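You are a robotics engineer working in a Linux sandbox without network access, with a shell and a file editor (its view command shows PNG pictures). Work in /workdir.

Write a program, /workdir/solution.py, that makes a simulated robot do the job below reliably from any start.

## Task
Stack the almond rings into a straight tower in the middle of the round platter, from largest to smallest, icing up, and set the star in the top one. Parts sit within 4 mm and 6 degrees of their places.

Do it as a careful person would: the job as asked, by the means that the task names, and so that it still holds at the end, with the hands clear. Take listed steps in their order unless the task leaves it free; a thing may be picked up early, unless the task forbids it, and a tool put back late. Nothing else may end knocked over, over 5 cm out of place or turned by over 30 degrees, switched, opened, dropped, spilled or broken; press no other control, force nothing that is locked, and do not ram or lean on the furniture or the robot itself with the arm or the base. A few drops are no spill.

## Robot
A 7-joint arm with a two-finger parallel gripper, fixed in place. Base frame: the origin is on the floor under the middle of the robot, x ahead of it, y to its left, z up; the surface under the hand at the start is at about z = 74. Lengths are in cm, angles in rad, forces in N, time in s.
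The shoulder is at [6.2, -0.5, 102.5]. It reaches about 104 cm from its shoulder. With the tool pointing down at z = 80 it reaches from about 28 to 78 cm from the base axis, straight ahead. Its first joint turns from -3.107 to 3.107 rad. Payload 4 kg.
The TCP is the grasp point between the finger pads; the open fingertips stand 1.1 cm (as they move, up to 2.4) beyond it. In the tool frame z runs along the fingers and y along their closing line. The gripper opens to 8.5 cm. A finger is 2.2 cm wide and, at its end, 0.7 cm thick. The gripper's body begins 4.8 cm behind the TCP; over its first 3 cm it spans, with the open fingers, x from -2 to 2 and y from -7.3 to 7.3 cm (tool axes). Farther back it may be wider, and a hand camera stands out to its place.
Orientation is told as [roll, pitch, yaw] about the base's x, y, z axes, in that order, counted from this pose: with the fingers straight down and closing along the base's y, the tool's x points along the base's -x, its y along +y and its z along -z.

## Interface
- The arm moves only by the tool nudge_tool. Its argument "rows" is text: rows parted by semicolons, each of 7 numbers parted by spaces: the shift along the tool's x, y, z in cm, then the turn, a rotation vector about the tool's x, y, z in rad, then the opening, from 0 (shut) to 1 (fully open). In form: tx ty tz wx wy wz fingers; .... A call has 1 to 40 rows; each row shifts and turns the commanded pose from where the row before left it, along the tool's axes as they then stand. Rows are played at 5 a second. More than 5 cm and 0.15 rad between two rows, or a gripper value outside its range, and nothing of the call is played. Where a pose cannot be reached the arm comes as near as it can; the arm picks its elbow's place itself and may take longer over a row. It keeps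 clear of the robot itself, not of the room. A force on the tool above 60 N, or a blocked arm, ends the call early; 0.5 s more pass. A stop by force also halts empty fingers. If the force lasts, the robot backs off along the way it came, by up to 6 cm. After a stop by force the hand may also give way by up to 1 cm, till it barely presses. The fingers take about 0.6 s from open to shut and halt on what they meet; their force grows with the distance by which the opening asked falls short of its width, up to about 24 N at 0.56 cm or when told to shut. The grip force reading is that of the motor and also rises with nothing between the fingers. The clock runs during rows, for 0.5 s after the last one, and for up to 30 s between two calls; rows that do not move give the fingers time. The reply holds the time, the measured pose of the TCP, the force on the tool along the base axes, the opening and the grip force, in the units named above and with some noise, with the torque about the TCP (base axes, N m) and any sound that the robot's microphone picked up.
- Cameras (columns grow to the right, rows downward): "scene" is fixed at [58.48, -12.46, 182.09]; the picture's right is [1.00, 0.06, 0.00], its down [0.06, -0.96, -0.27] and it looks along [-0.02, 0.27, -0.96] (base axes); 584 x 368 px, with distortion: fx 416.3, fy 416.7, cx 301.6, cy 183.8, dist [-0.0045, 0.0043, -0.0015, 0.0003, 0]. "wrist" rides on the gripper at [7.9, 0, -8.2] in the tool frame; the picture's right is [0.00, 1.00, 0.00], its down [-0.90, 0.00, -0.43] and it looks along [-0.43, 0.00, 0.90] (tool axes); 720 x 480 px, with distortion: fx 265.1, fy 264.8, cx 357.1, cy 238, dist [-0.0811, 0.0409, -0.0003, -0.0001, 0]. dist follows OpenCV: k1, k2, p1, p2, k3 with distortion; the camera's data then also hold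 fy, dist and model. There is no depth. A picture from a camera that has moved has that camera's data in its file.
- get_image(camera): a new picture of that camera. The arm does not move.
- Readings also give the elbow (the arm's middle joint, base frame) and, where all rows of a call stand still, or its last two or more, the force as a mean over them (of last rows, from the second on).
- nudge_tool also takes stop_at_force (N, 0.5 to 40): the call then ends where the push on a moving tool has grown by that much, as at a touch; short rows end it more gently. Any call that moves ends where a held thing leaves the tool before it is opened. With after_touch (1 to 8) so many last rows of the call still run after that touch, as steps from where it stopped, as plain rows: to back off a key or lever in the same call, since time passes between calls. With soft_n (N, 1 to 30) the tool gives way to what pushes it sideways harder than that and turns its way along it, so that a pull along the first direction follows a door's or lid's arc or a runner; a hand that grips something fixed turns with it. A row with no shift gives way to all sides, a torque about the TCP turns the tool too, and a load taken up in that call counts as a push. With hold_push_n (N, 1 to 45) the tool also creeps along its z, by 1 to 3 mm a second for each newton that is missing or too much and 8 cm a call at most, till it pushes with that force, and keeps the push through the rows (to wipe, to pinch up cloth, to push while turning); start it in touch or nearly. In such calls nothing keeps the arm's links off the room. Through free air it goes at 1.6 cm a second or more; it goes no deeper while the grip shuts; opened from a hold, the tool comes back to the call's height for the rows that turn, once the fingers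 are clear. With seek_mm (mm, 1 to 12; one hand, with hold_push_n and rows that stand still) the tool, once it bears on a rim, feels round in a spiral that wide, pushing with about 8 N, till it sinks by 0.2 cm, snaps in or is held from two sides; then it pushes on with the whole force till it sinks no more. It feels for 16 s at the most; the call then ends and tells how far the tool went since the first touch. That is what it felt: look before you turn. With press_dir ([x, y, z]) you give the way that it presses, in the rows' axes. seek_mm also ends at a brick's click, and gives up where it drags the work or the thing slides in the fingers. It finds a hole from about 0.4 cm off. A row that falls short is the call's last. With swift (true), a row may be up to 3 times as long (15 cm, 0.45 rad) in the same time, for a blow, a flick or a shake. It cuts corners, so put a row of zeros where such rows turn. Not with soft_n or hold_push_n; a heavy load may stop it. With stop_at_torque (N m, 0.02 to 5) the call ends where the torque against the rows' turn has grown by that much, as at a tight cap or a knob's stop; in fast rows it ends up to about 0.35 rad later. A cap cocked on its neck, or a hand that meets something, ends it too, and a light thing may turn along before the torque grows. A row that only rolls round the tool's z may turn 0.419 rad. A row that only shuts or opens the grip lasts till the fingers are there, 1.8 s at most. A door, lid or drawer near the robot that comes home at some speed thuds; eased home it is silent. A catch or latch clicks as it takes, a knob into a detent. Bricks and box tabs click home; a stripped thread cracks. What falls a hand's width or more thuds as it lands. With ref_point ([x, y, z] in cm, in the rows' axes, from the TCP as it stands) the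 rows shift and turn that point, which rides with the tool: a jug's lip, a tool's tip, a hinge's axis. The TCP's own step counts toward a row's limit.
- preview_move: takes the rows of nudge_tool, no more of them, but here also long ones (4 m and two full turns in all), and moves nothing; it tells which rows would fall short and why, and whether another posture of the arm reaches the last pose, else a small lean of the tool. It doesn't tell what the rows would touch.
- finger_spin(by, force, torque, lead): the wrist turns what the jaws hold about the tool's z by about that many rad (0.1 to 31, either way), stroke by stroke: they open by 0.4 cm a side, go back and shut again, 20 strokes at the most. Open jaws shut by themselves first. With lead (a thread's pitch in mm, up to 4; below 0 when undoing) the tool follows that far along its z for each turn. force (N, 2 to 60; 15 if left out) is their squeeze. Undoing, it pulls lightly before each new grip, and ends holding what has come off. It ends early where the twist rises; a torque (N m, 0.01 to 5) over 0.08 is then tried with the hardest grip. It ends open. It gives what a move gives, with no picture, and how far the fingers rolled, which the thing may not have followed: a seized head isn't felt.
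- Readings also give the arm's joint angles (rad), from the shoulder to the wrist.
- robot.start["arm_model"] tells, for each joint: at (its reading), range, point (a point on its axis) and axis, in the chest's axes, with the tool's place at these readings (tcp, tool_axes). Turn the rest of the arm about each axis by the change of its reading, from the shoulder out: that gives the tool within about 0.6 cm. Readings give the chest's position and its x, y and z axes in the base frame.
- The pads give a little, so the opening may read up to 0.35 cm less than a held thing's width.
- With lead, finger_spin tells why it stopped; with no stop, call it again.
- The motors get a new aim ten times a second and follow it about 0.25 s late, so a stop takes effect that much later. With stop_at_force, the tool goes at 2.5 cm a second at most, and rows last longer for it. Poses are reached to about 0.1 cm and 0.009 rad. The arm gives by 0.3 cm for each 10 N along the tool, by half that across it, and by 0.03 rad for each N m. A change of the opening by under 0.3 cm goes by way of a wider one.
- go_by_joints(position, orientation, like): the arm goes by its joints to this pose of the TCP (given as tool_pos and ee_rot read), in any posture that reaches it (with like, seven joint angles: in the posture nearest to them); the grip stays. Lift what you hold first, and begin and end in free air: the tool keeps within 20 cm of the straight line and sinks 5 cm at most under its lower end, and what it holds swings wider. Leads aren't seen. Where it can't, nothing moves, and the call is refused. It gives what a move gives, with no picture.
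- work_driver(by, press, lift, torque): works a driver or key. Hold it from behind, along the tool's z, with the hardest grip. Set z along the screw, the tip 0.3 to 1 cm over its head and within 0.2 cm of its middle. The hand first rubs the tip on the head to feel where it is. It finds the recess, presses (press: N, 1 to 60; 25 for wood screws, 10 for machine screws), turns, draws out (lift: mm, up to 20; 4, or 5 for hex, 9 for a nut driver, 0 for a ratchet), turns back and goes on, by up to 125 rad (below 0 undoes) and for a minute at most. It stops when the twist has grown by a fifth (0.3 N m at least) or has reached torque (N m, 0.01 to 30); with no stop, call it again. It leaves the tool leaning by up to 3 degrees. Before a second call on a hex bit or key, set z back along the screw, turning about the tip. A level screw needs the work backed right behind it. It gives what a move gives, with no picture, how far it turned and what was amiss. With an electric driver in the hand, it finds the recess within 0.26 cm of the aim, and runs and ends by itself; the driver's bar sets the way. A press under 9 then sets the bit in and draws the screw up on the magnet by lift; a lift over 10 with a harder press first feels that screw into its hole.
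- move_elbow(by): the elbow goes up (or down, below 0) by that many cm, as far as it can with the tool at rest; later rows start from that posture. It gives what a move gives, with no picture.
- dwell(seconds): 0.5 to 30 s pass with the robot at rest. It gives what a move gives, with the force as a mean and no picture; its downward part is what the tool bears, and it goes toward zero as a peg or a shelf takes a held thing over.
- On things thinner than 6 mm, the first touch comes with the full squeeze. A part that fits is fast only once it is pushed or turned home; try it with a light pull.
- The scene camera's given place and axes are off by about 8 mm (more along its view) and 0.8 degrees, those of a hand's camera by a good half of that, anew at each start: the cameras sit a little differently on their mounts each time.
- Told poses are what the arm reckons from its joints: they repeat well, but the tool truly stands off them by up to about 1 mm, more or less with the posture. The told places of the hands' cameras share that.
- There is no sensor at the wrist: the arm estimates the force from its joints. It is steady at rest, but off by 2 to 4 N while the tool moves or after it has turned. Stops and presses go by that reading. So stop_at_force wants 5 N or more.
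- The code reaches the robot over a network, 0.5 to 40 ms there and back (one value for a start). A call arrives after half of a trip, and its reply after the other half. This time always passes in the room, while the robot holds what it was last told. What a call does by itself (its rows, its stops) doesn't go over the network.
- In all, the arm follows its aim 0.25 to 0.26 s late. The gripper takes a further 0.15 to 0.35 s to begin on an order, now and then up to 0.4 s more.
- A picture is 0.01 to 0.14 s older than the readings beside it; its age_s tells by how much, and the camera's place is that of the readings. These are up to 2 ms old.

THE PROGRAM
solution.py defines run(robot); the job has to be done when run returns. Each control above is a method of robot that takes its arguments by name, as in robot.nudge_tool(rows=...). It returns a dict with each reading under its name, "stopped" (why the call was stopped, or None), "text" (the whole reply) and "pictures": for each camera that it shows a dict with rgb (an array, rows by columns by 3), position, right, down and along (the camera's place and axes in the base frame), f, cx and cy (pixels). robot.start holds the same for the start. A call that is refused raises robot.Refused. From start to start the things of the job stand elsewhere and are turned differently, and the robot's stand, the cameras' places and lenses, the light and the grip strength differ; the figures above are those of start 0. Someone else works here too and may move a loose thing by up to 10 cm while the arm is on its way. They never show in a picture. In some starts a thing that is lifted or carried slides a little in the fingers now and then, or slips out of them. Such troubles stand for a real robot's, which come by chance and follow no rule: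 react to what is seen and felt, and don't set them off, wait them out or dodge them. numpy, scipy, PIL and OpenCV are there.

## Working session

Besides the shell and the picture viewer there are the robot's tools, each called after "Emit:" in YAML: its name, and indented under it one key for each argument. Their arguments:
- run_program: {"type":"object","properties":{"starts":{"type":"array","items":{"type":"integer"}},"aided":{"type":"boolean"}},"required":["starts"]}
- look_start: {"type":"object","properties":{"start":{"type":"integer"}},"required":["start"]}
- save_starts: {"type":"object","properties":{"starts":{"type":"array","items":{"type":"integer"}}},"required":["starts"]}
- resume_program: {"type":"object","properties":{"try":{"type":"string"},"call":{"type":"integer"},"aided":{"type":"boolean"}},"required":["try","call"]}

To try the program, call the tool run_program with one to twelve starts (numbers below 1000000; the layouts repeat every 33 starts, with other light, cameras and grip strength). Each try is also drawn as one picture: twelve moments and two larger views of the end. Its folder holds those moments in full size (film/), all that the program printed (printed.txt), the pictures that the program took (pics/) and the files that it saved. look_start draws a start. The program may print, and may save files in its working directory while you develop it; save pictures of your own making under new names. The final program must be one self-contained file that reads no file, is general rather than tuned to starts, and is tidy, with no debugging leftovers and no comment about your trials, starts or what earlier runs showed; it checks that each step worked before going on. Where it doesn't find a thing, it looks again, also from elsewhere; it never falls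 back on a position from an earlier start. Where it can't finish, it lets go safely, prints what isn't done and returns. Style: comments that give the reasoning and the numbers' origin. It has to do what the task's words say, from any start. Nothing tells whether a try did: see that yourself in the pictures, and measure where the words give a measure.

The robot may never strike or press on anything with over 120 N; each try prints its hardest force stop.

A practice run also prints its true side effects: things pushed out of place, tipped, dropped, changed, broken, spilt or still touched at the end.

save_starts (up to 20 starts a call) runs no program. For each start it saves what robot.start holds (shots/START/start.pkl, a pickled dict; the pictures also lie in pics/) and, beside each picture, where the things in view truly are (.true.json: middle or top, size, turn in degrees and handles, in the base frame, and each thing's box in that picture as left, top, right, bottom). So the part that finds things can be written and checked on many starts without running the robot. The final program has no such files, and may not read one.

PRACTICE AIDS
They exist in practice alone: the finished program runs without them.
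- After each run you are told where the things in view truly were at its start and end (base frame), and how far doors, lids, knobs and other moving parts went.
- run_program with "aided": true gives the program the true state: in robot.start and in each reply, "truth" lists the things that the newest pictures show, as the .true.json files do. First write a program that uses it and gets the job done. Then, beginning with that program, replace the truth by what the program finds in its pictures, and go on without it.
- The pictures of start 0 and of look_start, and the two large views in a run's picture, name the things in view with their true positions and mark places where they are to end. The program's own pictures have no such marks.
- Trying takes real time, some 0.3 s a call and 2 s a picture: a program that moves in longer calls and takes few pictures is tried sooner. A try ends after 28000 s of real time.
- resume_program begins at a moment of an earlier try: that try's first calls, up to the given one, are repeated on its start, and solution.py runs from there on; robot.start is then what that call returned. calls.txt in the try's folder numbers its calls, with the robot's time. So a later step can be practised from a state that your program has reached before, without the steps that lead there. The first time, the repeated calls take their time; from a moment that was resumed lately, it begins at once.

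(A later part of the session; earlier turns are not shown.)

Emit:
run_program:
  starts: [103,105,106,108,109,110,111,112,113,114,115,116]
  aided: false

```text
start 103: the program ran to its end; ended at 399 s after 239 calls; force stops 0; side effects: none; picture: runs/010_start103/film.png
truly, at the start (base frame, cm): cake platter middle [49.7, -22.0, 75.6], turned -91.0 degrees; almond ring middle [38.2, 13.7, 75.6], turned -91.0 degrees; almond ring middle [36.9, -41.8, 75.6], turned -54.0 degrees; almond ring middle [53.1, -58.3, 75.6], turned -17.0 degrees; almond ring middle [54.0, -3.1, 75.6], turned 20.0 degrees; almond ring middle [36.1, -58.3, 75.6], turned 57.0 degrees; almond ring middle [55.2, 12.9, 75.6], turned 94.0 degrees; almond ring middle [53.9, -41.1, 75.6], turned 131.0 degrees; almond ring middle [37.0, -2.8, 75.6], turned 168.0 degrees; almond ring middle [33.8, -15.8, 75.6], turned -155.0 degrees; almond ring middle [38.2, 13.7, 75.6], turned -118.0 degrees; almond ring middle [36.9, -41.8, 75.6], turned -81.0 degrees; almond ring middle [53.1, -58.3, 75.6], turned -44.0 degrees; almond ring middle [54.0, -3.1, 75.6], turned -7.0 degrees; star topper middle [31.1, -26.0, 77.6], turned 27.0 degrees; grey work board middle [45.2, -22.0, 74.5], turned -91.0 degrees
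truly, at the end (base frame, cm): cake platter middle [49.7, -22.0, 75.6], turned -91.0 degrees; almond ring middle [49.7, -22.0, 76.8], turned -134.0 degrees; almond ring middle [49.7, -22.0, 78.0], turned -35.0 degrees; almond ring middle [49.7, -22.1, 79.2], turned -66.0 degrees; almond ring middle [49.8, -22.0, 80.4], turned 8.0 degrees; almond ring middle [49.7, -22.0, 81.6], turned 103.0 degrees; almond ring middle [49.7, -22.1, 82.8], turned 46.0 degrees; almond ring middle [49.7, -22.1, 84.0], turned 147.0 degrees; almond ring middle [49.7, -22.0, 85.2], turned 161.0 degrees; almond ring middle [49.7, -22.0, 86.4], turned -157.0 degrees; almond ring middle [49.7, -22.0, 87.6], turned -173.0 degrees; almond ring middle [49.8, -22.0, 88.8], turned -54.0 degrees; almond ring middle [49.7, -22.1, 90.0], turned -25.0 degrees; almond ring middle [49.7, -22.0, 91.2], turned -35.0 degrees; star topper middle [49.7, -22.0, 93.2], turned -91.0 degrees; grey work board middle [45.2, -22.0, 74.5], turned -91.0 degrees
All rings and the star are in place.
attempts {} searches 2 doubted set() cpu 71

start 105: the program ran to its end; ended at 410 s after 247 calls; force stops 0; side effects: none; picture: runs/010_start105/film.png
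truly, at the start (base frame, cm): cake platter middle [52.4, 38.2, 75.6], turned -46.0 degrees; almond ring middle [19.2, 55.6, 75.6], turned -46.0 degrees; almond ring middle [57.1, 15.1, 75.6], turned -9.0 degrees; almond ring middle [80.3, 14.8, 75.6], turned 28.0 degrees; almond ring middle [42.2, 54.7, 75.6], turned 65.0 degrees; almond ring middle [68.2, 2.8, 75.6], turned 102.0 degrees; almond ring middle [31.9, 67.0, 75.6], turned 139.0 degrees; almond ring middle [68.8, 27.6, 75.6], turned 176.0 degrees; almond ring middle [29.9, 43.0, 75.6], turned -147.0 degrees; almond ring middle [39.7, 30.4, 75.6], turned -43.0 degrees; almond ring middle [19.2, 55.6, 75.6], turned -73.0 degrees; almond ring middle [57.1, 15.1, 75.6], turned -36.0 degrees; almond ring middle [80.3, 14.8, 75.6], turned 1.0 degrees; almond ring middle [42.2, 54.7, 75.6], turned 38.0 degrees; star topper middle [42.2, 20.8, 77.6], turned -143.0 degrees
truly, at the end (base frame, cm): cake platter middle [52.4, 38.2, 75.6], turned -46.0 degrees; almond ring middle [52.4, 38.3, 76.8], turned -66.0 degrees; almond ring middle [52.4, 38.2, 78.0], turned 15.0 degrees; almond ring middle [52.5, 38.3, 79.2], turned -26.0 degrees; almond ring middle [52.5, 38.2, 80.4], turned 44.0 degrees; almond ring middle [52.4, 38.2, 81.6], turned 128.0 degrees; almond ring middle [52.4, 38.2, 82.8], turned 145.0 degrees; almond ring middle [52.5, 38.3, 84.0], turned -167.0 degrees; almond ring middle [52.4, 38.2, 85.2], turned -176.0 degrees; almond ring middle [52.4, 38.2, 86.4], turned -47.0 degrees; almond ring middle [52.4, 38.2, 87.6], turned -114.0 degrees; almond ring middle [52.5, 38.2, 88.8], turned -16.0 degrees; almond ring middle [52.5, 38.3, 90.0], turned 27.0 degrees; almond ring middle [52.4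, 38.3, 91.2], turned 26.0 degrees; star topper middle [52.3, 38.3, 93.2], turned 133.0 degrees; grey work board middle [49.1, 35.1, 74.5], turned -46.0 degrees
All rings and the star are in place.
attempts {11.4: 2} searches 2 doubted set() cpu 75

start 106: the program ran to its end; ended at 468 s after 254 calls; force stops 0; side effects: none; picture: runs/010_start106/film.png
truly, at the start (base frame, cm): cake platter middle [45.9, 38.9, 75.6], turned -45.0 degrees; almond ring middle [12.4, 55.5, 75.6], turned -45.0 degrees; almond ring middle [51.3, 15.9, 75.6], turned -8.0 degrees; almond ring middle [74.4, 16.2, 75.6], turned 29.0 degrees; almond ring middle [35.3, 55.2, 75.6], turned 66.0 degrees; almond ring middle [62.6, 3.9, 75.6], turned 103.0 degrees; almond ring middle [24.7, 67.2, 75.6], turned 140.0 degrees; almond ring middle [62.6, 28.7, 75.6], turned 177.0 degrees; almond ring middle [20.8, 43.8, 75.6], turned 50.0 degrees; almond ring middle [30.4, 31.8, 75.6], turned -109.0 degrees; almond ring middle [12.4, 55.5, 75.6], turned -72.0 degrees; almond ring middle [51.3, 15.9, 75.6], turned -35.0 degrees; almond ring middle [74.4, 16.2, 75.6], turned 2.0 degrees; almond ring middle [35.3, 55.2, 75.6], turned 39.0 degrees; star topper middle [38.0, 26.0, 77.6], turned 146.0 degrees; grey work board middle [42.8, 35.7, 74.5], turned -45.0 degrees
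truly, at the end (base frame, cm): cake platter middle [45.9, 38.9, 75.6], turned -45.0 degrees; almond ring middle [46.0, 38.9, 76.8], turned -71.0 degrees; almond ring middle [46.0, 39.0, 78.0], turned 16.0 degrees; almond ring middle [46.0, 38.9, 79.2], turned 53.0 degrees; almond ring middle [46.0, 38.9, 80.4], turned 43.0 degrees; almond ring middle [46.0, 38.9, 81.6], turned 147.0 degrees; almond ring middle [45.9, 38.9, 82.8], turned 101.0 degrees; almond ring middle [46.1, 38.9, 84.0], turned -166.0 degrees; almond ring middle [46.0, 38.9, 85.2], turned 14.0 degrees; almond ring middle [45.9, 38.9, 86.4], turned -116.0 degrees; almond ring middle [46.0, 38.9, 87.6], turned -114.0 degrees; almond ring middle [46.0, 38.9, 88.8], turned -3.0 degrees; almond ring middle [46.0, 38.9, 90.0], turned 28.0 degrees; almond ring middle [45.9, 38.9, 91.2], turned 26.0 degrees; star topper middle [45.8, 38.9, 93.2], turned 134.0 degrees; grey work board middle [42.8, 35.7, 74.5], turned -45.0 degrees
All rings and the star are in place.
attempts {10.6: 2} searches 3 doubted set() cpu 115

start 108: the program ran to its end; ended at 562 s after 280 calls; force stops 0; side effects: none; picture: runs/010_start108/film.png
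truly, at the start (base frame, cm): cake platter middle [58.1, 25.6, 75.6], turned -44.0 degrees; almond ring middle [24.3, 41.8, 75.6], turned -44.0 degrees; almond ring middle [63.7, 2.7, 75.6], turned -7.0 degrees; almond ring middle [86.8, 3.2, 75.6], turned 30.0 degrees; almond ring middle [47.3, 41.8, 75.6], turned 67.0 degrees; almond ring middle [75.2, -9.1, 75.6], turned 104.0 degrees; almond ring middle [36.5, 53.6, 75.6], turned 141.0 degrees; almond ring middle [74.8, 15.6, 75.6], turned 178.0 degrees; almond ring middle [35.4, 29.6, 75.6], turned -145.0 degrees; almond ring middle [42.6, 18.4, 75.6], turned -108.0 degrees; almond ring middle [24.3, 41.8, 75.6], turned -71.0 degrees; almond ring middle [63.7, 2.7, 75.6], turned -34.0 degrees; almond ring middle [86.8, 3.2, 75.6], turned 3.0 degrees; almond ring middle [47.3, 41.8, 75.6], turned 40.0 degrees; star topper middle [51.6, 10.3, 77.6], turned -44.0 degrees; grey work board middle [55.0, 22.4, 74.5], turned -44.0 degrees
truly, at the end (base frame, cm): cake platter middle [58.1, 25.6, 75.6], turned -44.0 degrees; almond ring middle [58.2, 25.6, 76.8], turned -89.0 degrees; almond ring middle [58.2, 25.7, 78.0], turned 6.0 degrees; almond ring middle [58.1, 25.7, 79.2], turned 52.0 degrees; almond ring middle [58.1, 25.6, 80.4], turned 41.0 degrees; almond ring middle [58.2, 25.7, 81.6], turned 135.0 degrees; almond ring middle [58.2, 25.7, 82.8], turned 116.0 degrees; almond ring middle [58.2, 25.8, 84.0], turned -165.0 degrees; almond ring middle [58.1, 25.7, 85.2], turned -160.0 degrees; almond ring middle [58.2, 25.7, 86.4], turned -115.0 degrees; almond ring middle [58.2, 25.7, 87.6], turned -111.0 degrees; almond ring middle [58.2, 25.7, 88.8], turned -18.0 degrees; almond ring middle [58.1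, 25.7, 90.0], turned 31.0 degrees; almond ring middle [58.1, 25.7, 91.2], turned 26.0 degrees; star topper middle [58.1, 25.6, 93.2], turned -44.0 degrees; grey work board middle [55.0, 22.4, 74.5], turned -44.0 degrees
All rings and the star are in place.
attempts {12.2: 3, 10.6: 2, 9.8: 2} searches 4 doubted set() cpu 165

start 109: the program ran to its end; ended at 410 s after 245 calls; force stops 0; side effects: none; picture: runs/010_start109/film.png
truly, at the start (base frame, cm): cake platter middle [50.0, -15.0, 75.6], turned -90.0 degrees; almond ring middle [38.0, 20.5, 75.6], turned -90.0 degrees; almond ring middle [37.5, -35.0, 75.6], turned -53.0 degrees; almond ring middle [54.0, -51.2, 75.6], turned -16.0 degrees; almond ring middle [54.0, 4.0, 75.6], turned 21.0 degrees; almond ring middle [37.0, -51.5, 75.6], turned 58.0 degrees; almond ring middle [55.0, 20.0, 75.6], turned 95.0 degrees; almond ring middle [56.7, -35.2, 75.6], turned 17.0 degrees; almond ring middle [39.6, 5.9, 75.6], turned -176.0 degrees; almond ring middle [34.0, -9.0, 75.6], turned -154.0 degrees; almond ring middle [38.0, 20.5, 75.6], turned -117.0 degrees; almond ring middle [37.5, -35.0, 75.6], turned -80.0 degrees; almond ring middle [54.0, -51.2, 75.6], turned -43.0 degrees; almond ring middle [54.0, 4.0, 75.6], turned -6.0 degrees; star topper middle [29.9, 5.6, 77.6], turned 37.0 degrees
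truly, at the end (base frame, cm): cake platter middle [50.0, -15.0, 75.6], turned -90.0 degrees; almond ring middle [50.0, -15.1, 76.8], turned -141.0 degrees; almond ring middle [50.0, -15.0, 78.0], turned -30.0 degrees; almond ring middle [50.0, -15.0, 79.2], turned -3.0 degrees; almond ring middle [50.0, -15.1, 80.4], turned 4.0 degrees; almond ring middle [50.0, -15.1, 81.6], turned 105.0 degrees; almond ring middle [50.0, -15.1, 82.8], turned 47.0 degrees; almond ring middle [50.0, -15.1, 84.0], turned 20.0 degrees; almond ring middle [50.0, -15.0, 85.2], turned 161.0 degrees; almond ring middle [50.0, -15.0, 86.4], turned -144.0 degrees; almond ring middle [50.0, -15.0, 87.6], turned -172.0 degrees; almond ring middle [50.0, -15.1, 88.8], turned -54.0 degrees; almond ring middle [50.0, -15.0, 90.0], turned -10.0 degrees; almond ring middle [50.0, -15.1, 91.2], turned -35.0 degrees; star topper middle [50.0, -15.2, 93.2], turned 89.0 degrees; grey work board middle [45.5, -15.0, 74.5], turned -90.0 degrees
All rings and the star are in place.
attempts {} searches 2 doubted set() cpu 76

start 110: the program ran to its end; ended at 448 s after 257 calls; force stops 0; side effects: none; picture: runs/010_start110/film.png
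truly, at the start (base frame, cm): cake platter middle [55.0, 36.6, 75.6], turned -45.0 degrees; almond ring middle [21.5, 53.4, 75.6], turned -45.0 degrees; almond ring middle [60.1, 13.5, 75.6], turned -8.0 degrees; almond ring middle [83.2, 13.6, 75.6], turned 29.0 degrees; almond ring middle [44.5, 52.9, 75.6], turned 66.0 degrees; almond ring middle [71.3, 1.4, 75.6], turned 103.0 degrees; almond ring middle [34.0, 65.0, 75.6], turned 140.0 degrees; almond ring middle [71.5, 26.2, 75.6], turned 177.0 degrees; almond ring middle [32.4, 41.0, 75.6], turned -146.0 degrees; almond ring middle [39.4, 29.6, 75.6], turned -109.0 degrees; almond ring middle [21.5, 53.4, 75.6], turned -72.0 degrees; almond ring middle [60.1, 13.5, 75.6], turned -35.0 degrees; almond ring middle [83.2, 13.6, 75.6], turned 2.0 degrees; almond ring middle [44.5, 52.9, 75.6], turned 39.0 degrees; star topper middle [48.9, 24.7, 77.6], turned -133.0 degrees; grey work board middle [51.8, 33.4, 74.5], turned -45.0 degrees
truly, at the end (base frame, cm): cake platter middle [55.0, 36.6, 75.6], turned -45.0 degrees; almond ring middle [55.0, 36.5, 76.8], turned -69.0 degrees; almond ring middle [55.0, 36.5, 78.0], turned 1.0 degrees; almond ring middle [55.0, 36.6, 79.2], turned 22.0 degrees; almond ring middle [54.9, 36.6, 80.4], turned 45.0 degrees; almond ring middle [55.0, 36.6, 81.6], turned 147.0 degrees; almond ring middle [55.0, 36.5, 82.8], turned 132.0 degrees; almond ring middle [54.9, 36.6, 84.0], turned 177.0 degrees; almond ring middle [55.0, 36.5, 85.2], turned -163.0 degrees; almond ring middle [55.0, 36.6, 86.4], turned -117.0 degrees; almond ring middle [55.0, 36.5, 87.6], turned -113.0 degrees; almond ring middle [55.0, 36.5, 88.8], turned -17.0 degrees; almond ring middle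 [55.0, 36.6, 90.0], turned 28.0 degrees; almond ring middle [55.0, 36.6, 91.2], turned 26.0 degrees; star topper middle [55.0, 36.6, 93.2], turned 134.0 degrees; grey work board middle [51.8, 33.4, 74.5], turned -45.0 degrees
All rings and the star are in place.
attempts {5.0: 2, 'star': 2} searches 2 doubted {5.0} cpu 92

start 111: the program ran to its end; ended at 395 s after 237 calls; force stops 0; side effects: none; picture: runs/010_start111/film.png
truly, at the start (base frame, cm): cake platter middle [53.0, 37.8, 75.6], turned -46.0 degrees; almond ring middle [19.7, 54.9, 75.6], turned -46.0 degrees; almond ring middle [58.0, 14.7, 75.6], turned -9.0 degrees; almond ring middle [81.1, 14.6, 75.6], turned 28.0 degrees; almond ring middle [42.7, 54.2, 75.6], turned 65.0 degrees; almond ring middle [69.1, 2.5, 75.6], turned 102.0 degrees; almond ring middle [32.2, 66.4, 75.6], turned 139.0 degrees; almond ring middle [69.5, 27.3, 75.6], turned 176.0 degrees; almond ring middle [30.5, 42.4, 75.6], turned -147.0 degrees; almond ring middle [37.4, 30.9, 75.6], turned -110.0 degrees; almond ring middle [19.7, 54.9, 75.6], turned -73.0 degrees; almond ring middle [58.0, 14.7, 75.6], turned -36.0 degrees; almond ring middle [81.1, 14.6, 75.6], turned 1.0 degrees; almond ring middle [42.7, 54.2, 75.6], turned 38.0 degrees; star topper middle [40.1, 18.7, 76.6], turned 95.0 degrees; grey work board middle [49.8, 34.6, 74.5], turned -46.0 degrees
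truly, at the end (base frame, cm): cake platter middle [53.0, 37.8, 75.6], turned -46.0 degrees; almond ring middle [53.1, 37.8, 76.8], turned -67.0 degrees; almond ring middle [53.1, 37.8, 78.0], turned -2.0 degrees; almond ring middle [53.1, 37.8, 79.2], turned 19.0 degrees; almond ring middle [53.0, 37.7, 80.4], turned 46.0 degrees; almond ring middle [53.0, 37.8, 81.6], turned 144.0 degrees; almond ring middle [53.1, 37.8, 82.8], turned 134.0 degrees; almond ring middle [53.0, 37.7, 84.0], turned -169.0 degrees; almond ring middle [53.1, 37.8, 85.2], turned -178.0 degrees; almond ring middle [53.0, 37.8, 86.4], turned -103.0 degrees; almond ring middle [53.0, 37.8, 87.6], turned -113.0 degrees; almond ring middle [53.1, 37.8, 88.8], turned -18.0 degrees; almond ring middle [53.1, 37.7, 90.0], turned 28.0 degrees; almond ring middle [53.1, 37.7, 91.2], turned 26.0 degrees; star topper middle [53.2, 37.7, 93.2], turned 134.0 degrees; grey work board middle [49.8, 34.6, 74.5], turned -46.0 degrees
All rings and the star are in place.
attempts {} searches 2 doubted set() cpu 72

start 112: the program ran to its end; ended at 432 s after 255 calls; force stops 0; side effects: none; picture: runs/010_start112/film.png
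truly, at the start (base frame, cm): cake platter middle [55.4, 34.5, 75.6], turned -45.0 degrees; almond ring middle [21.8, 51.1, 75.6], turned -45.0 degrees; almond ring middle [60.7, 11.5, 75.6], turned -8.0 degrees; almond ring middle [83.9, 11.8, 75.6], turned 29.0 degrees; almond ring middle [44.8, 50.7, 75.6], turned 66.0 degrees; almond ring middle [77.0, -3.4, 75.6], turned -41.0 degrees; almond ring middle [34.2, 62.8, 75.6], turned 140.0 degrees; almond ring middle [72.0, 24.3, 75.6], turned 177.0 degrees; almond ring middle [32.7, 40.5, 75.6], turned 56.0 degrees; almond ring middle [39.9, 27.4, 75.6], turned -109.0 degrees; almond ring middle [21.8, 51.1, 75.6], turned -72.0 degrees; almond ring middle [60.7, 11.5, 75.6], turned -35.0 degrees; almond ring middle [83.9, 11.8, 75.6], turned 2.0 degrees; almond ring middle [44.8, 50.7, 75.6], turned 39.0 degrees; star topper middle [42.1, 15.6, 76.6], turned -113.0 degrees; grey work board middle [52.2, 31.3, 74.5], turned -45.0 degrees
truly, at the end (base frame, cm): cake platter middle [55.4, 34.5, 75.6], turned -45.0 degrees; almond ring middle [55.5, 34.5, 76.8], turned -69.0 degrees; almond ring middle [55.4, 34.6, 78.0], turned 3.0 degrees; almond ring middle [55.5, 34.5, 79.2], turned 21.0 degrees; almond ring middle [55.4, 34.5, 80.4], turned 45.0 degrees; almond ring middle [55.5, 34.6, 81.6], turned -24.0 degrees; almond ring middle [55.4, 34.5, 82.8], turned 102.0 degrees; almond ring middle [55.5, 34.5, 84.0], turned 179.0 degrees; almond ring middle [55.4, 34.6, 85.2], turned 31.0 degrees; almond ring middle [55.5, 34.5, 86.4], turned -116.0 degrees; almond ring middle [55.4, 34.6, 87.6], turned -112.0 degrees; almond ring middle [55.4, 34.5, 88.8], turned -17.0 degrees; almond ring middle [55.4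, 34.4, 90.0], turned 30.0 degrees; almond ring middle [55.4, 34.5, 91.2], turned 26.0 degrees; star topper middle [55.5, 34.5, 93.2], turned -45.0 degrees; grey work board middle [52.2, 31.3, 74.5], turned -45.0 degrees
All rings and the star are in place.
attempts {6.6: 2, 5.8: 2} searches 2 doubted {6.6} cpu 83

start 113: the program ran to its end; ended at 397 s after 239 calls; force stops 0; side effects: none; picture: runs/010_start113/film.png
truly, at the start (base frame, cm): cake platter middle [41.6, 34.3, 75.6], turned -44.0 degrees; almond ring middle [7.9, 50.6, 75.6], turned -44.0 degrees; almond ring middle [47.2, 11.4, 75.6], turned -7.0 degrees; almond ring middle [70.3, 11.9, 75.6], turned 30.0 degrees; almond ring middle [30.9, 50.5, 75.6], turned 67.0 degrees; almond ring middle [58.6, -0.5, 75.6], turned 104.0 degrees; almond ring middle [20.1, 62.4, 75.6], turned 141.0 degrees; almond ring middle [58.4, 24.3, 75.6], turned 178.0 degrees; almond ring middle [19.0, 38.4, 75.6], turned -145.0 degrees; almond ring middle [26.8, 25.8, 75.6], turned 140.0 degrees; almond ring middle [7.9, 50.6, 75.6], turned -71.0 degrees; almond ring middle [47.2, 11.4, 75.6], turned -34.0 degrees; almond ring middle [70.3, 11.9, 75.6], turned 3.0 degrees; almond ring middle [30.9, 50.5, 75.6], turned 40.0 degrees; star topper middle [32.2, 19.5, 77.6], turned -131.0 degrees; grey work board middle [38.5, 31.1, 74.5], turned -44.0 degrees
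truly, at the end (base frame, cm): cake platter middle [41.6, 34.3, 75.6], turned -44.0 degrees; almond ring middle [41.7, 34.4, 76.8], turned -87.0 degrees; almond ring middle [41.7, 34.4, 78.0], turned 17.0 degrees; almond ring middle [41.7, 34.4, 79.2], turned 65.0 degrees; almond ring middle [41.7, 34.5, 80.4], turned 44.0 degrees; almond ring middle [41.7, 34.4, 81.6], turned 151.0 degrees; almond ring middle [41.6, 34.4, 82.8], turned 103.0 degrees; almond ring middle [41.7, 34.4, 84.0], turned -151.0 degrees; almond ring middle [41.7, 34.4, 85.2], turned -178.0 degrees; almond ring middle [41.7, 34.3, 86.4], turned 134.0 degrees; almond ring middle [41.6, 34.4, 87.6], turned -113.0 degrees; almond ring middle [41.7, 34.4, 88.8], turned -3.0 degrees; almond ring middle [41.6, 34.3, 90.0], turned 29.0 degrees; almond ring middle [41.8, 34.4, 91.2], turned 27.0 degrees; star topper middle [41.8, 34.3, 93.2], turned -45.0 degrees; grey work board middle [38.5, 31.1, 74.5], turned -44.0 degrees
All rings and the star are in place.
attempts {} searches 2 doubted set() cpu 71

start 114: the program ran to its end; ended at 410 s after 247 calls; force stops 0; side effects: none; picture: runs/010_start114/film.png
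truly, at the start (base frame, cm): cake platter middle [56.6, 35.4, 75.6], turned -45.0 degrees; almond ring middle [23.0, 52.0, 75.6], turned -45.0 degrees; almond ring middle [61.9, 12.4, 75.6], turned -8.0 degrees; almond ring middle [85.0, 12.6, 75.6], turned 29.0 degrees; almond ring middle [45.9, 51.6, 75.6], turned 66.0 degrees; almond ring middle [73.2, 0.4, 75.6], turned 103.0 degrees; almond ring middle [37.8, 64.6, 75.6], turned 40.0 degrees; almond ring middle [73.2, 25.1, 75.6], turned 177.0 degrees; almond ring middle [33.9, 39.6, 75.6], turned -146.0 degrees; almond ring middle [41.0, 28.3, 75.6], turned -109.0 degrees; almond ring middle [23.0, 52.0, 75.6], turned -72.0 degrees; almond ring middle [61.9, 12.4, 75.6], turned -35.0 degrees; almond ring middle [85.0, 12.6, 75.6], turned 2.0 degrees; almond ring middle [45.9, 51.6, 75.6], turned 39.0 degrees; star topper middle [47.3, 19.5, 77.6], turned -87.0 degrees; grey work board middle [53.4, 32.2, 74.5], turned -45.0 degrees
truly, at the end (base frame, cm): cake platter middle [56.6, 35.4, 75.6], turned -45.0 degrees; almond ring middle [56.7, 35.4, 76.8], turned -71.0 degrees; almond ring middle [56.6, 35.4, 78.0], turned -1.0 degrees; almond ring middle [56.5, 35.4, 79.2], turned 55.0 degrees; almond ring middle [56.7, 35.4, 80.4], turned 45.0 degrees; almond ring middle [56.6, 35.5, 81.6], turned 147.0 degrees; almond ring middle [56.6, 35.4, 82.8], turned 46.0 degrees; almond ring middle [56.6, 35.4, 84.0], turned 157.0 degrees; almond ring middle [56.6, 35.4, 85.2], turned -157.0 degrees; almond ring middle [56.5, 35.4, 86.4], turned -105.0 degrees; almond ring middle [56.6, 35.4, 87.6], turned -113.0 degrees; almond ring middle [56.6, 35.4, 88.8], turned -15.0 degrees; almond ring middle [56.5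, 35.4, 90.0], turned 30.0 degrees; almond ring middle [56.6, 35.4, 91.2], turned 26.0 degrees; star topper middle [56.6, 35.4, 93.2], turned -45.0 degrees; grey work board middle [53.4, 32.2, 74.5], turned -45.0 degrees
All rings and the star are in place.
attempts {8.2: 2} searches 2 doubted set() cpu 72

start 115: the program ran to its end; ended at 457 s after 256 calls; force stops 0; side effects: none; picture: runs/010_start115/film.png
truly, at the start (base frame, cm): cake platter middle [46.1, 36.3, 75.6], turned -45.0 degrees; almond ring middle [12.5, 53.0, 75.6], turned -45.0 degrees; almond ring middle [51.4, 13.3, 75.6], turned -8.0 degrees; almond ring middle [74.5, 13.5, 75.6], turned 29.0 degrees; almond ring middle [35.5, 52.6, 75.6], turned 66.0 degrees; almond ring middle [63.5, -0.4, 75.6], turned 47.0 degrees; almond ring middle [24.9, 64.6, 75.6], turned 140.0 degrees; almond ring middle [62.7, 26.1, 75.6], turned 177.0 degrees; almond ring middle [23.4, 38.1, 75.6], turned -174.0 degrees; almond ring middle [31.6, 27.4, 75.6], turned -12.0 degrees; almond ring middle [12.5, 53.0, 75.6], turned -72.0 degrees; almond ring middle [51.4, 13.3, 75.6], turned -35.0 degrees; almond ring middle [74.5, 13.5, 75.6], turned 2.0 degrees; almond ring middle [35.5, 52.6, 75.6], turned 39.0 degrees; star topper middle [39.3, 21.1, 77.6], turned -45.0 degrees; grey work board middle [42.9, 33.1, 74.5], turned -45.0 degrees
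truly, at the end (base frame, cm): cake platter middle [46.9, 31.0, 75.6], turned -46.0 degrees; almond ring middle [46.9, 31.1, 76.8], turned -86.0 degrees; almond ring middle [46.9, 31.1, 78.0], turned 0.0 degrees; almond ring middle [46.8, 31.1, 79.2], turned 64.0 degrees; almond ring middle [46.9, 31.0, 80.4], turned 44.0 degrees; almond ring middle [46.9, 31.0, 81.6], turned 89.0 degrees; almond ring middle [46.9, 31.1, 82.8], turned 101.0 degrees; almond ring middle [46.9, 31.0, 84.0], turned -167.0 degrees; almond ring middle [46.9, 31.0, 85.2], turned 156.0 degrees; almond ring middle [46.9, 31.1, 86.4], turned -17.0 degrees; almond ring middle [46.9, 31.0, 87.6], turned -113.0 degrees; almond ring middle [46.9, 31.1, 88.8], turned -17.0 degrees; almond ring middle [46.9, 31.0, 90.0], turned 29.0 degrees; almond ring middle [46.8, 31.0, 91.2], turned 14.0 degrees; star topper middle [46.8, 31.1, 93.2], turned -45.0 degrees; grey work board middle [42.9, 33.1, 74.5], turned -45.0 degrees
All rings and the star are in place.
attempts {} searches 2 doubted set() cpu 99

start 116: the program ran to its end; ended at 407 s after 239 calls; force stops 0; side effects: none; picture: runs/010_start116/film.png
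truly, at the start (base frame, cm): cake platter middle [42.4, 42.4, 75.6], turned -45.0 degrees; almond ring middle [8.8, 59.0, 75.6], turned -45.0 degrees; almond ring middle [47.7, 19.5, 75.6], turned -8.0 degrees; almond ring middle [70.8, 19.7, 75.6], turned 29.0 degrees; almond ring middle [31.8, 58.7, 75.6], turned 66.0 degrees; almond ring middle [59.0, 7.4, 75.6], turned 103.0 degrees; almond ring middle [21.2, 70.7, 75.6], turned 140.0 degrees; almond ring middle [59.0, 32.2, 75.6], turned 177.0 degrees; almond ring middle [19.8, 46.7, 75.6], turned -146.0 degrees; almond ring middle [26.9, 35.4, 75.6], turned -109.0 degrees; almond ring middle [8.8, 59.0, 75.6], turned -72.0 degrees; almond ring middle [47.7, 19.5, 75.6], turned -35.0 degrees; almond ring middle [70.8, 19.7, 75.6], turned 2.0 degrees; almond ring middle [31.8, 58.7, 75.6], turned 39.0 degrees; star topper middle [33.6, 24.0, 77.6], turned -132.0 degrees; grey work board middle [39.2, 39.3, 74.5], turned -45.0 degrees
truly, at the end (base frame, cm): cake platter middle [42.4, 42.4, 75.6], turned -45.0 degrees; almond ring middle [42.5, 42.4, 76.8], turned -72.0 degrees; almond ring middle [42.4, 42.4, 78.0], turned 17.0 degrees; almond ring middle [42.4, 42.4, 79.2], turned 69.0 degrees; almond ring middle [42.4, 42.5, 80.4], turned 43.0 degrees; almond ring middle [42.4, 42.5, 81.6], turned 146.0 degrees; almond ring middle [42.4, 42.4, 82.8], turned 146.0 degrees; almond ring middle [42.4, 42.4, 84.0], turned -166.0 degrees; almond ring middle [42.4, 42.5, 85.2], turned -177.0 degrees; almond ring middle [42.4, 42.5, 86.4], turned -116.0 degrees; almond ring middle [42.4, 42.4, 87.6], turned -114.0 degrees; almond ring middle [42.5, 42.4, 88.8], turned -4.0 degrees; almond ring middle [42.4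, 42.5, 90.0], turned 30.0 degrees; almond ring middle [42.4, 42.3, 91.2], turned 26.0 degrees; star topper middle [42.4, 42.3, 93.2], turned -46.0 degrees; grey work board middle [39.2, 39.3, 74.5], turned -45.0 degrees
All rings and the star are in place.
attempts {} searches 2 doubted set() cpu 78
```

```bash
cd /workdir; grep -n "platter_stayed.*False\|STOP\|SOUND" runs/010_*/log.txt | cut -c1-260; echo; grep -n -B8 -A3 "top_stayed.*False" runs/010_start11[02]/log.txt | cut -c1-220
```

```text
runs/010_start103/log.txt:7: #7 rows 17 G t 14.7 [49.48, -22.36, 78.58] e [-0.11, 0.04, 3.32] w 0.0 J [-0.5, 0.8, -0.1, 1.7, 0.1, 0.7, -0.1] STOP stopped in row 9: the force on the tool changed by as much as was aske[-2.4, 0.7, 0.5] 
runs/010_start103/log.txt:9: #9 rows 13 G t 17.3 [49.58, -22.38, 78.58] e [-0.01, 0.02, 3.32] w 0.0 J [-0.5, 0.8, -0.1, 1.7, 0.1, 0.7, -0.1] STOP stopped in row 6: the force on the tool changed by as much as was aske[-1.4, -1.2, 1.2] 
runs/010_start105/log.txt:7: #7 rows 17 G t 14.6 [52.39, 38.22, 78.61] e [-0.08, -0.04, 2.8] w 0.0 J [0.8, 0.9, 0.2, 1.2, -0.2, 1.0, 0.2] STOP stopped in row 11: the force on the tool changed by as much as was ask[0.4, 0.0, 0.2] 
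runs/010_start105/log.txt:9: #9 rows 11 G t 17.1 [52.43, 38.24, 78.59] e [-0.04, -0.02, 2.78] w 0.0 J [0.8, 0.9, 0.2, 1.2, -0.2, 1.0, 0.2] STOP stopped in row 5: the force on the tool changed by as much as was aske[0.9, 1.9, 3.7] 
runs/010_start105/log.txt:169:  #90 rows 17 G t 167.8 [68.03, 7.82, 78.54] e [-0.0, -0.01, 0.88] w 3.01 J [0.3, 1.0, 0.4, 1.1, -0.4, 1.1, 0.2] STOP stopped in row 15: the force on the tool changed by as much as was ask[-2.2, 0.9, 1.9] 
runs/010_start106/log.txt:7: #7 rows 17 G t 16.9 [46.52, 39.18, 78.59] e [0.11, -0.05, 2.04] w 0.0 J [0.7, 0.9, -0.2, 1.4, 0.2, 0.9, -0.1] STOP stopped in row 12: the force on the tool changed by as much as was ask[-1.7, -1.8, 1.4] 
runs/010_start106/log.txt:9: #9 rows 9 G t 19.5 [46.45, 39.16, 78.58] e [0.04, -0.07, 2.03] w 0.0 J [0.7, 0.9, -0.2, 1.4, 0.2, 0.9, -0.1] STOP stopped in row 5: the force on the tool changed by as much as was aske[-1.3, 0.5, 3.0] 
runs/010_start108/log.txt:7: #7 rows 17 G t 15.4 [58.33, 24.91, 78.56] e [0.03, -0.16, 2.8] w 0.0 J [0.6, 0.9, 0.2, 1.3, -0.2, 0.9, 0.2] STOP stopped in row 11: the force on the tool changed by as much as was ask[-0.4, -0.3, 0.7] 
runs/010_start108/log.txt:9: #9 rows 11 G t 17.9 [58.32, 24.96, 78.56] e [0.02, -0.11, 2.8] w 0.0 J [0.6, 0.9, 0.2, 1.3, -0.2, 0.9, 0.2] STOP stopped in row 5: the force on the tool changed by as much as was aske[-0.4, -0.4, 1.1] 
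runs/010_start108/log.txt:143:  #78 rows 8  t 164.4 [60.36, 20.49, 85.48] e [0.07, -0.06, 0.01] w 0.0 J [0.5, 0.8, 0.3, 1.3, -0.2, 1.1, 0.2] STOP stopped in row 8: the held thing left the tool; the commanded pose is [-1.0, 0.8, -0.7] 
runs/010_start108/log.txt:169:  #91 rows 5  t 225.2 [55.58, 29.62, 89.01] e [0.05, -0.06, 0.01] w 0.0 J [1.1, 0.9, 0.6, 1.2, 0.1, 1.2, -0.1] STOP stopped in row 5: the held thing left the tool; the commanded pose is [-0.2, -0.7, 0.4] 
runs/010_start108/log.txt:260:  #134 rows 5  t 321.0 [40.54, 51.15, 83.59] e [-0.0, -0.03, 0.04] w 0.0 J [1.0, 0.9, 0.2, 1.1, -0.1, 1.1, 0.2] STOP stopped in row 5: the held thing left the tool; the commanded pose is [-0.3, 0.8, 0.1] 
runs/010_start108/log.txt:308:  #157 rows 5  t 362.6 [73.17, 19.18, 83.5] e [0.04, 0.02, -0.06] w 0.0 J [0.3, 1.2, 0.3, 0.6, -0.3, 1.4, 0.2] STOP stopped in row 5: the held thing left the tool; the commanded pose is [-0.3, -0.9, -1.0] 
runs/010_start109/log.txt:7: #7 rows 17 G t 16.4 [50.25, -15.04, 78.59] e [-0.04, 0.12, 2.83] w 0.0 J [-0.1, 0.7, 0.3, 1.8, -0.3, 0.7, 0.3] STOP stopped in row 10: the force on the tool changed by as much as was ask[0.5, -0.5, 0.9] 
runs/010_start109/log.txt:9: #9 rows 11 G t 18.9 [50.28, -15.07, 78.57] e [-0.01, 0.09, 2.81] w 0.0 J [-0.1, 0.7, 0.3, 1.8, -0.3, 0.7, 0.3] STOP stopped in row 5: the force on the tool changed by as much as was aske[0.5, -2.4, 3.1] 
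runs/010_start110/log.txt:7: #7 rows 17 G t 15.6 [55.3, 36.32, 78.7] e [0.01, 0.05, 2.59] w 0.0 J [0.6, 1.0, -0.0, 1.2, 0.0, 1.0, -0.0] STOP stopped in row 11: the force on the tool changed by as much as was ask[0.5, -0.4, 2.7] 
runs/010_start110/log.txt:9: #9 rows 11 G t 18.1 [55.26, 36.27, 78.69] e [-0.03, 0.0, 2.58] w 0.0 J [0.6, 1.0, -0.0, 1.2, 0.0, 1.0, -0.0] STOP stopped in row 5: the force on the tool changed by as much as was aske[-0.3, 0.2, 2.0] 
runs/010_start111/log.txt:7: #7 rows 17 G t 14.8 [52.54, 38.25, 78.56] e [0.03, 0.03, 2.92] w 0.0 J [0.7, 0.9, 0.1, 1.2, -0.1, 1.0, 0.1] STOP stopped in row 10: the force on the tool changed by as much as was ask[-0.3, -1.0, 1.4] 
runs/010_start111/log.txt:9: #9 rows 12 G t 17.4 [52.52, 38.19, 78.56] e [0.01, -0.03, 2.92] w 0.0 J [0.7, 0.9, 0.1, 1.2, -0.1, 1.0, 0.1] STOP stopped in row 6: the force on the tool changed by as much as was aske[-1.9, 0.0, 0.2] 
runs/010_start112/log.txt:7: #7 rows 17 G t 17.8 [55.48, 34.9, 78.55] e [-0.0, -0.11, 2.45] w 0.0 J [0.5, 1.0, -0.2, 1.2, 0.2, 1.0, -0.1] STOP stopped in row 11: the force on the tool changed by as much as was ask[-0.1, -0.8, 0.6] 
runs/010_start112/log.txt:9: #9 rows 10 G t 20.2 [55.45, 34.95, 78.56] e [-0.03, -0.06, 2.46] w 0.0 J [0.5, 1.0, -0.2, 1.2, 0.2, 1.0, -0.1] STOP stopped in row 5: the force on the tool changed by as much as was aske[-2.0, 0.1, 2.9] 
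runs/010_start113/log.txt:7: #7 rows 17 G t 16.3 [41.65, 35.34, 78.57] e [0.05, 0.04, 2.48] w 0.0 J [0.6, 0.8, -0.2, 1.6, 0.2, 0.7, -0.2] STOP stopped in row 11: the force on the tool changed by as much as was ask[-0.9, -1.3, 0.2] 
runs/010_start113/log.txt:9: #9 rows 10 G t 18.7 [41.69, 35.34, 78.57] e [0.09, 0.04, 2.48] w 0.0 J [0.7, 0.8, -0.2, 1.6, 0.2, 0.7, -0.2] STOP stopped in row 5: the force on the tool changed by as much as was aske[0.4, -2.6, 2.3] 
runs/010_start114/log.txt:7: #7 rows 17 G t 15.9 [55.74, 35.17, 78.47] e [-0.06, -0.02, 3.36] w 0.0 J [0.6, 1.0, -0.1, 1.2, 0.1, 1.0, -0.1] STOP stopped in row 10: the force on the tool changed by as much as was ask[-1.3, -0.7, 0.8] 
runs/010_start114/log.txt:9: #9 rows 13 G t 18.5 [55.74, 35.16, 78.48] e [-0.06, -0.03, 3.37] w 0.0 J [0.6, 1.0, -0.1, 1.2, 0.1, 1.0, -0.1] STOP stopped in row 6: the force on the tool changed by as much as was aske[-1.1, -1.1, 1.3] 
runs/010_start115/log.txt:7: #7 rows 17 G t 15.0 [47.23, 36.79, 78.57] e [-0.05, -0.03, 0.93] w 0.0 J [0.8, 0.9, 0.2, 1.4, -0.2, 0.9, 0.1] STOP stopped in row 15: the force on the tool changed by as much as was ask[-0.5, 0.3, 0.7] 
runs/010_start115/log.txt:9: #9 rows 6 G t 17.4 [47.23, 36.79, 78.58] e [-0.05, -0.03, 0.94] w 0.0 J [0.8, 0.9, 0.2, 1.4, -0.2, 0.9, 0.1] STOP stopped in row 5: the force on the tool changed by as much as was aske[-1.2, 0.4, 1.5] 
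runs/010_start115/log.txt:21: #24 rows 17 G t 44.8 [48.24, 31.57, 78.57] e [-0.02, 0.01, 1.01] w 0.0 J [0.7, 0.8, 0.2, 1.5, -0.2, 0.8, 0.1] STOP stopped in row 14: the force on the tool changed by as much as was ask[-1.6, 0.3, 2.1] 
runs/010_start115/log.txt:23: #26 rows 7 G t 47.2 [48.24, 31.56, 78.58] e [-0.02, 0.0, 1.02] w 0.0 J [0.7, 0.8, 0.2, 1.5, -0.2, 0.8, 0.1] STOP stopped in row 5: the force on the tool changed by as much as was aske[1.1, -2.9, 0.5] 
runs/010_start116/log.txt:7: #7 rows 17 G t 14.9 [42.25, 42.62, 78.6] e [-0.01, -0.06, 2.29] w 0.0 J [0.9, 0.9, 0.0, 1.4, -0.0, 0.9, 0.0] STOP stopped in row 11: the force on the tool changed by as much as was ask[-0.7, -1.1, 1.7] 
runs/010_start116/log.txt:9: #9 rows 10 G t 17.5 [42.27, 42.68, 78.61] e [0.01, 0.0, 2.3] w 0.0 J [0.9, 0.9, 0.0, 1.4, -0.0, 0.9, 0.0] STOP stopped in row 5: the force on the tool changed by as much as was aske[-0.9, -0.3, 2.5] 

runs/010_start110/log.txt-476-  #229 rows 5  t 402.4 [48.7, 24.3, 86.0] e [-0.01, 0.03, 0.01] w 1.0 J [0.4, 0.5, -0.1, 1.8, -0.0, 0.6, 0.4]  
runs/010_start110/log.txt-477- pick -> True  0.1s
runs/010_start110/log.txt-478- >deliver  star
runs/010_start110/log.txt-479-  #230 rows 20  t 407.0 [54.8, 36.91, 99.7] e [0.03, 0.03, -0.09] w 1.0 J [0.9, 0.8, 0.5, 0.9, -0.1, 1.5, -1.4]  
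runs/010_start110/log.txt-480-  match_star V231 Fit(P(55.20 36.38 96.06 t0.1) m0.59 s0.40) 
runs/010_start110/log.txt-481-   fit_platter V231 [55.07, 36.46, 76.32] -> [55.1, 36.4, 76.32]  0.0s
runs/010_start110/log.txt-482-  platter_stayed  V231 -> True  0.0s
runs/010_start110/log.txt-483-   measure_ring V231 5.00 P(55.09 36.54 91.37 t0.4) -> Fit(None m0.00 s0.00)  0.0s
runs/010_start110/log.txt:484:  top_stayed  V231 -> False  0.0s
runs/010_start110/log.txt-485-  >put_aside 
runs/010_start110/log.txt-486-   #232 rows 10  t 409.8 [40.73, 34.17, 84.17] e [0.02, 0.01, 0.02] w 1.0 J [1.2, 0.7, 0.4, 1.7, -0.1, 0.9, -1.6]  
runs/010_start110/log.txt-487-   match_star V233 Fit(P(41.14 33.66 80.49 t0.1) m0.53 s0.37) 
--
runs/010_start112/log.txt-395-  #197 rows 5  t 347.8 [83.68, 11.84, 83.55] e [-0.05, -0.02, 0.04] w 5.75 J [0.1, 1.2, -0.0, 0.6, 0.0, 1.1, 0.0]  
runs/010_start112/log.txt-396- pick -> True  0.1s
runs/010_start112/log.txt-397- >deliver  5.80
runs/010_start112/log.txt-398-  #198 rows 14  t 351.2 [55.32, 34.54, 94.67] e [0.03, 0.08, -0.12] w 5.75 J [0.5, 0.6, -0.2, 1.4, 0.1, 0.8, -0.0]  
runs/010_start112/log.txt-399-  measure_ring V199 5.80 P(55.47 34.69 92.85 t0.2) -> Fit(P(55.44 34.77 92.71 t1.1) m0.98 s0.96)  0.0s
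runs/010_start112/log.txt-400-   fit_platter V199 [55.44, 34.61, 76.18] -> [55.51, 34.65, 76.18]  0.0s
runs/010_start112/log.txt-401-  platter_stayed  V199 -> True  0.0s
runs/010_start112/log.txt-402-   measure_ring V199 6.60 P(55.46 34.61 88.72 t0.1) -> Fit(P(55.93 35.72 89.56 t16.9) m0.25 s0.54)  0.1s
runs/010_start112/log.txt:403:  top_stayed  V199 -> False  0.1s
runs/010_start112/log.txt-404-  >put_aside 
runs/010_start112/log.txt-405-   #200 rows 10  t 354.0 [39.82, 33.44, 80.52] e [-0.03, 0.05, -0.02] w 5.75 J [0.6, 0.6, -0.2, 2.0, 0.2, 0.2, -0.0]  
runs/010_start112/log.txt-406-   measure_ring V201 5.80 P(39.89 33.66 78.56 t0.0) -> Fit(P(39.93 33.60 78.55 t0.5) m0.99 s0.96)  0.0s
```

```bash
cd /workdir && grep -n "fit_platter\|find_platter\|calibrate\|touch_platter\|>advance" runs/010_start115/log.txt | head -30 | cut -c1-200
```

```text
3: fit_platter V5 [47.11, 36.5, 76.2] (1.50 0.60 0.20) -> [47.28, 36.82, 78.27]  0.0s
4:find_platter V5 76.20 -> [47.28, 36.82, 78.27]  0.1s
11:touch_platter  -> 76.20  0.0s
16:calibrate (V12 V14 V16 V18) [47.03, 36.51, 76.2] -> (P(-0.38 1.43 1.45 t1.7) [47.01, 31.02, 76.2] inf) [0.029  0.0006 0.0033] inf  0.3s
18: fit_platter V22 [48.36, 31.25, 76.2] (1.50 0.60 0.20) -> [48.26, 31.56, 78.18]  0.0s
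19:find_platter V22 76.20 -> [48.26, 31.56, 78.18]  0.1s
25:touch_platter  -> 76.20  0.0s
30:calibrate (V29 V31 V33 V35) [47.97, 31.15, 76.2] -> (P(-0.30 0.83 2.04 t0.5) [46.84, 31.18, 76.2] 0.29) [ 0.0029 -0.0088  0.0067] 0.288  0.1s
31:>advance  14.60
56:   fit_platter V47 [46.84, 31.18, 76.2] -> [46.81, 31.14, 76.2]  0.0s
73:>advance  13.80
89:   fit_platter V62 [46.84, 31.18, 76.2] -> [46.85, 31.16, 76.2]  0.0s
106:>advance  13.00
133:   fit_platter V83 [46.84, 31.18, 76.2] -> [46.84, 31.2, 76.2]  0.0s
150:>advance  12.20
164:   fit_platter V98 [46.84, 31.18, 76.2] -> [46.83, 31.17, 76.2]  0.0s
182:>advance  11.40
196:   fit_platter V113 [46.84, 31.18, 76.2] -> [46.84, 31.17, 76.2]  0.0s
213:>advance  10.60
227:   fit_platter V128 [46.84, 31.18, 76.2] -> [46.84, 31.18, 76.2]  0.0s
245:>advance  9.80
260:   fit_platter V143 [46.84, 31.18, 76.2] -> [46.86, 31.19, 76.2]  0.0s
277:>advance  9.00
293:   fit_platter V158 [46.84, 31.18, 76.2] -> [46.85, 31.16, 76.2]  0.0s
311:>advance  8.20
326:   fit_platter V173 [46.84, 31.18, 76.2] -> [46.89, 31.21, 76.2]  0.0s
343:>advance  7.40
357:   fit_platter V188 [46.84, 31.18, 76.2] -> [46.87, 31.21, 76.2]  0.0s
375:>advance  6.60
389:   fit_platter V203 [46.84, 31.18, 76.2] -> [46.88, 31.19, 76.2]  0.0s
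```

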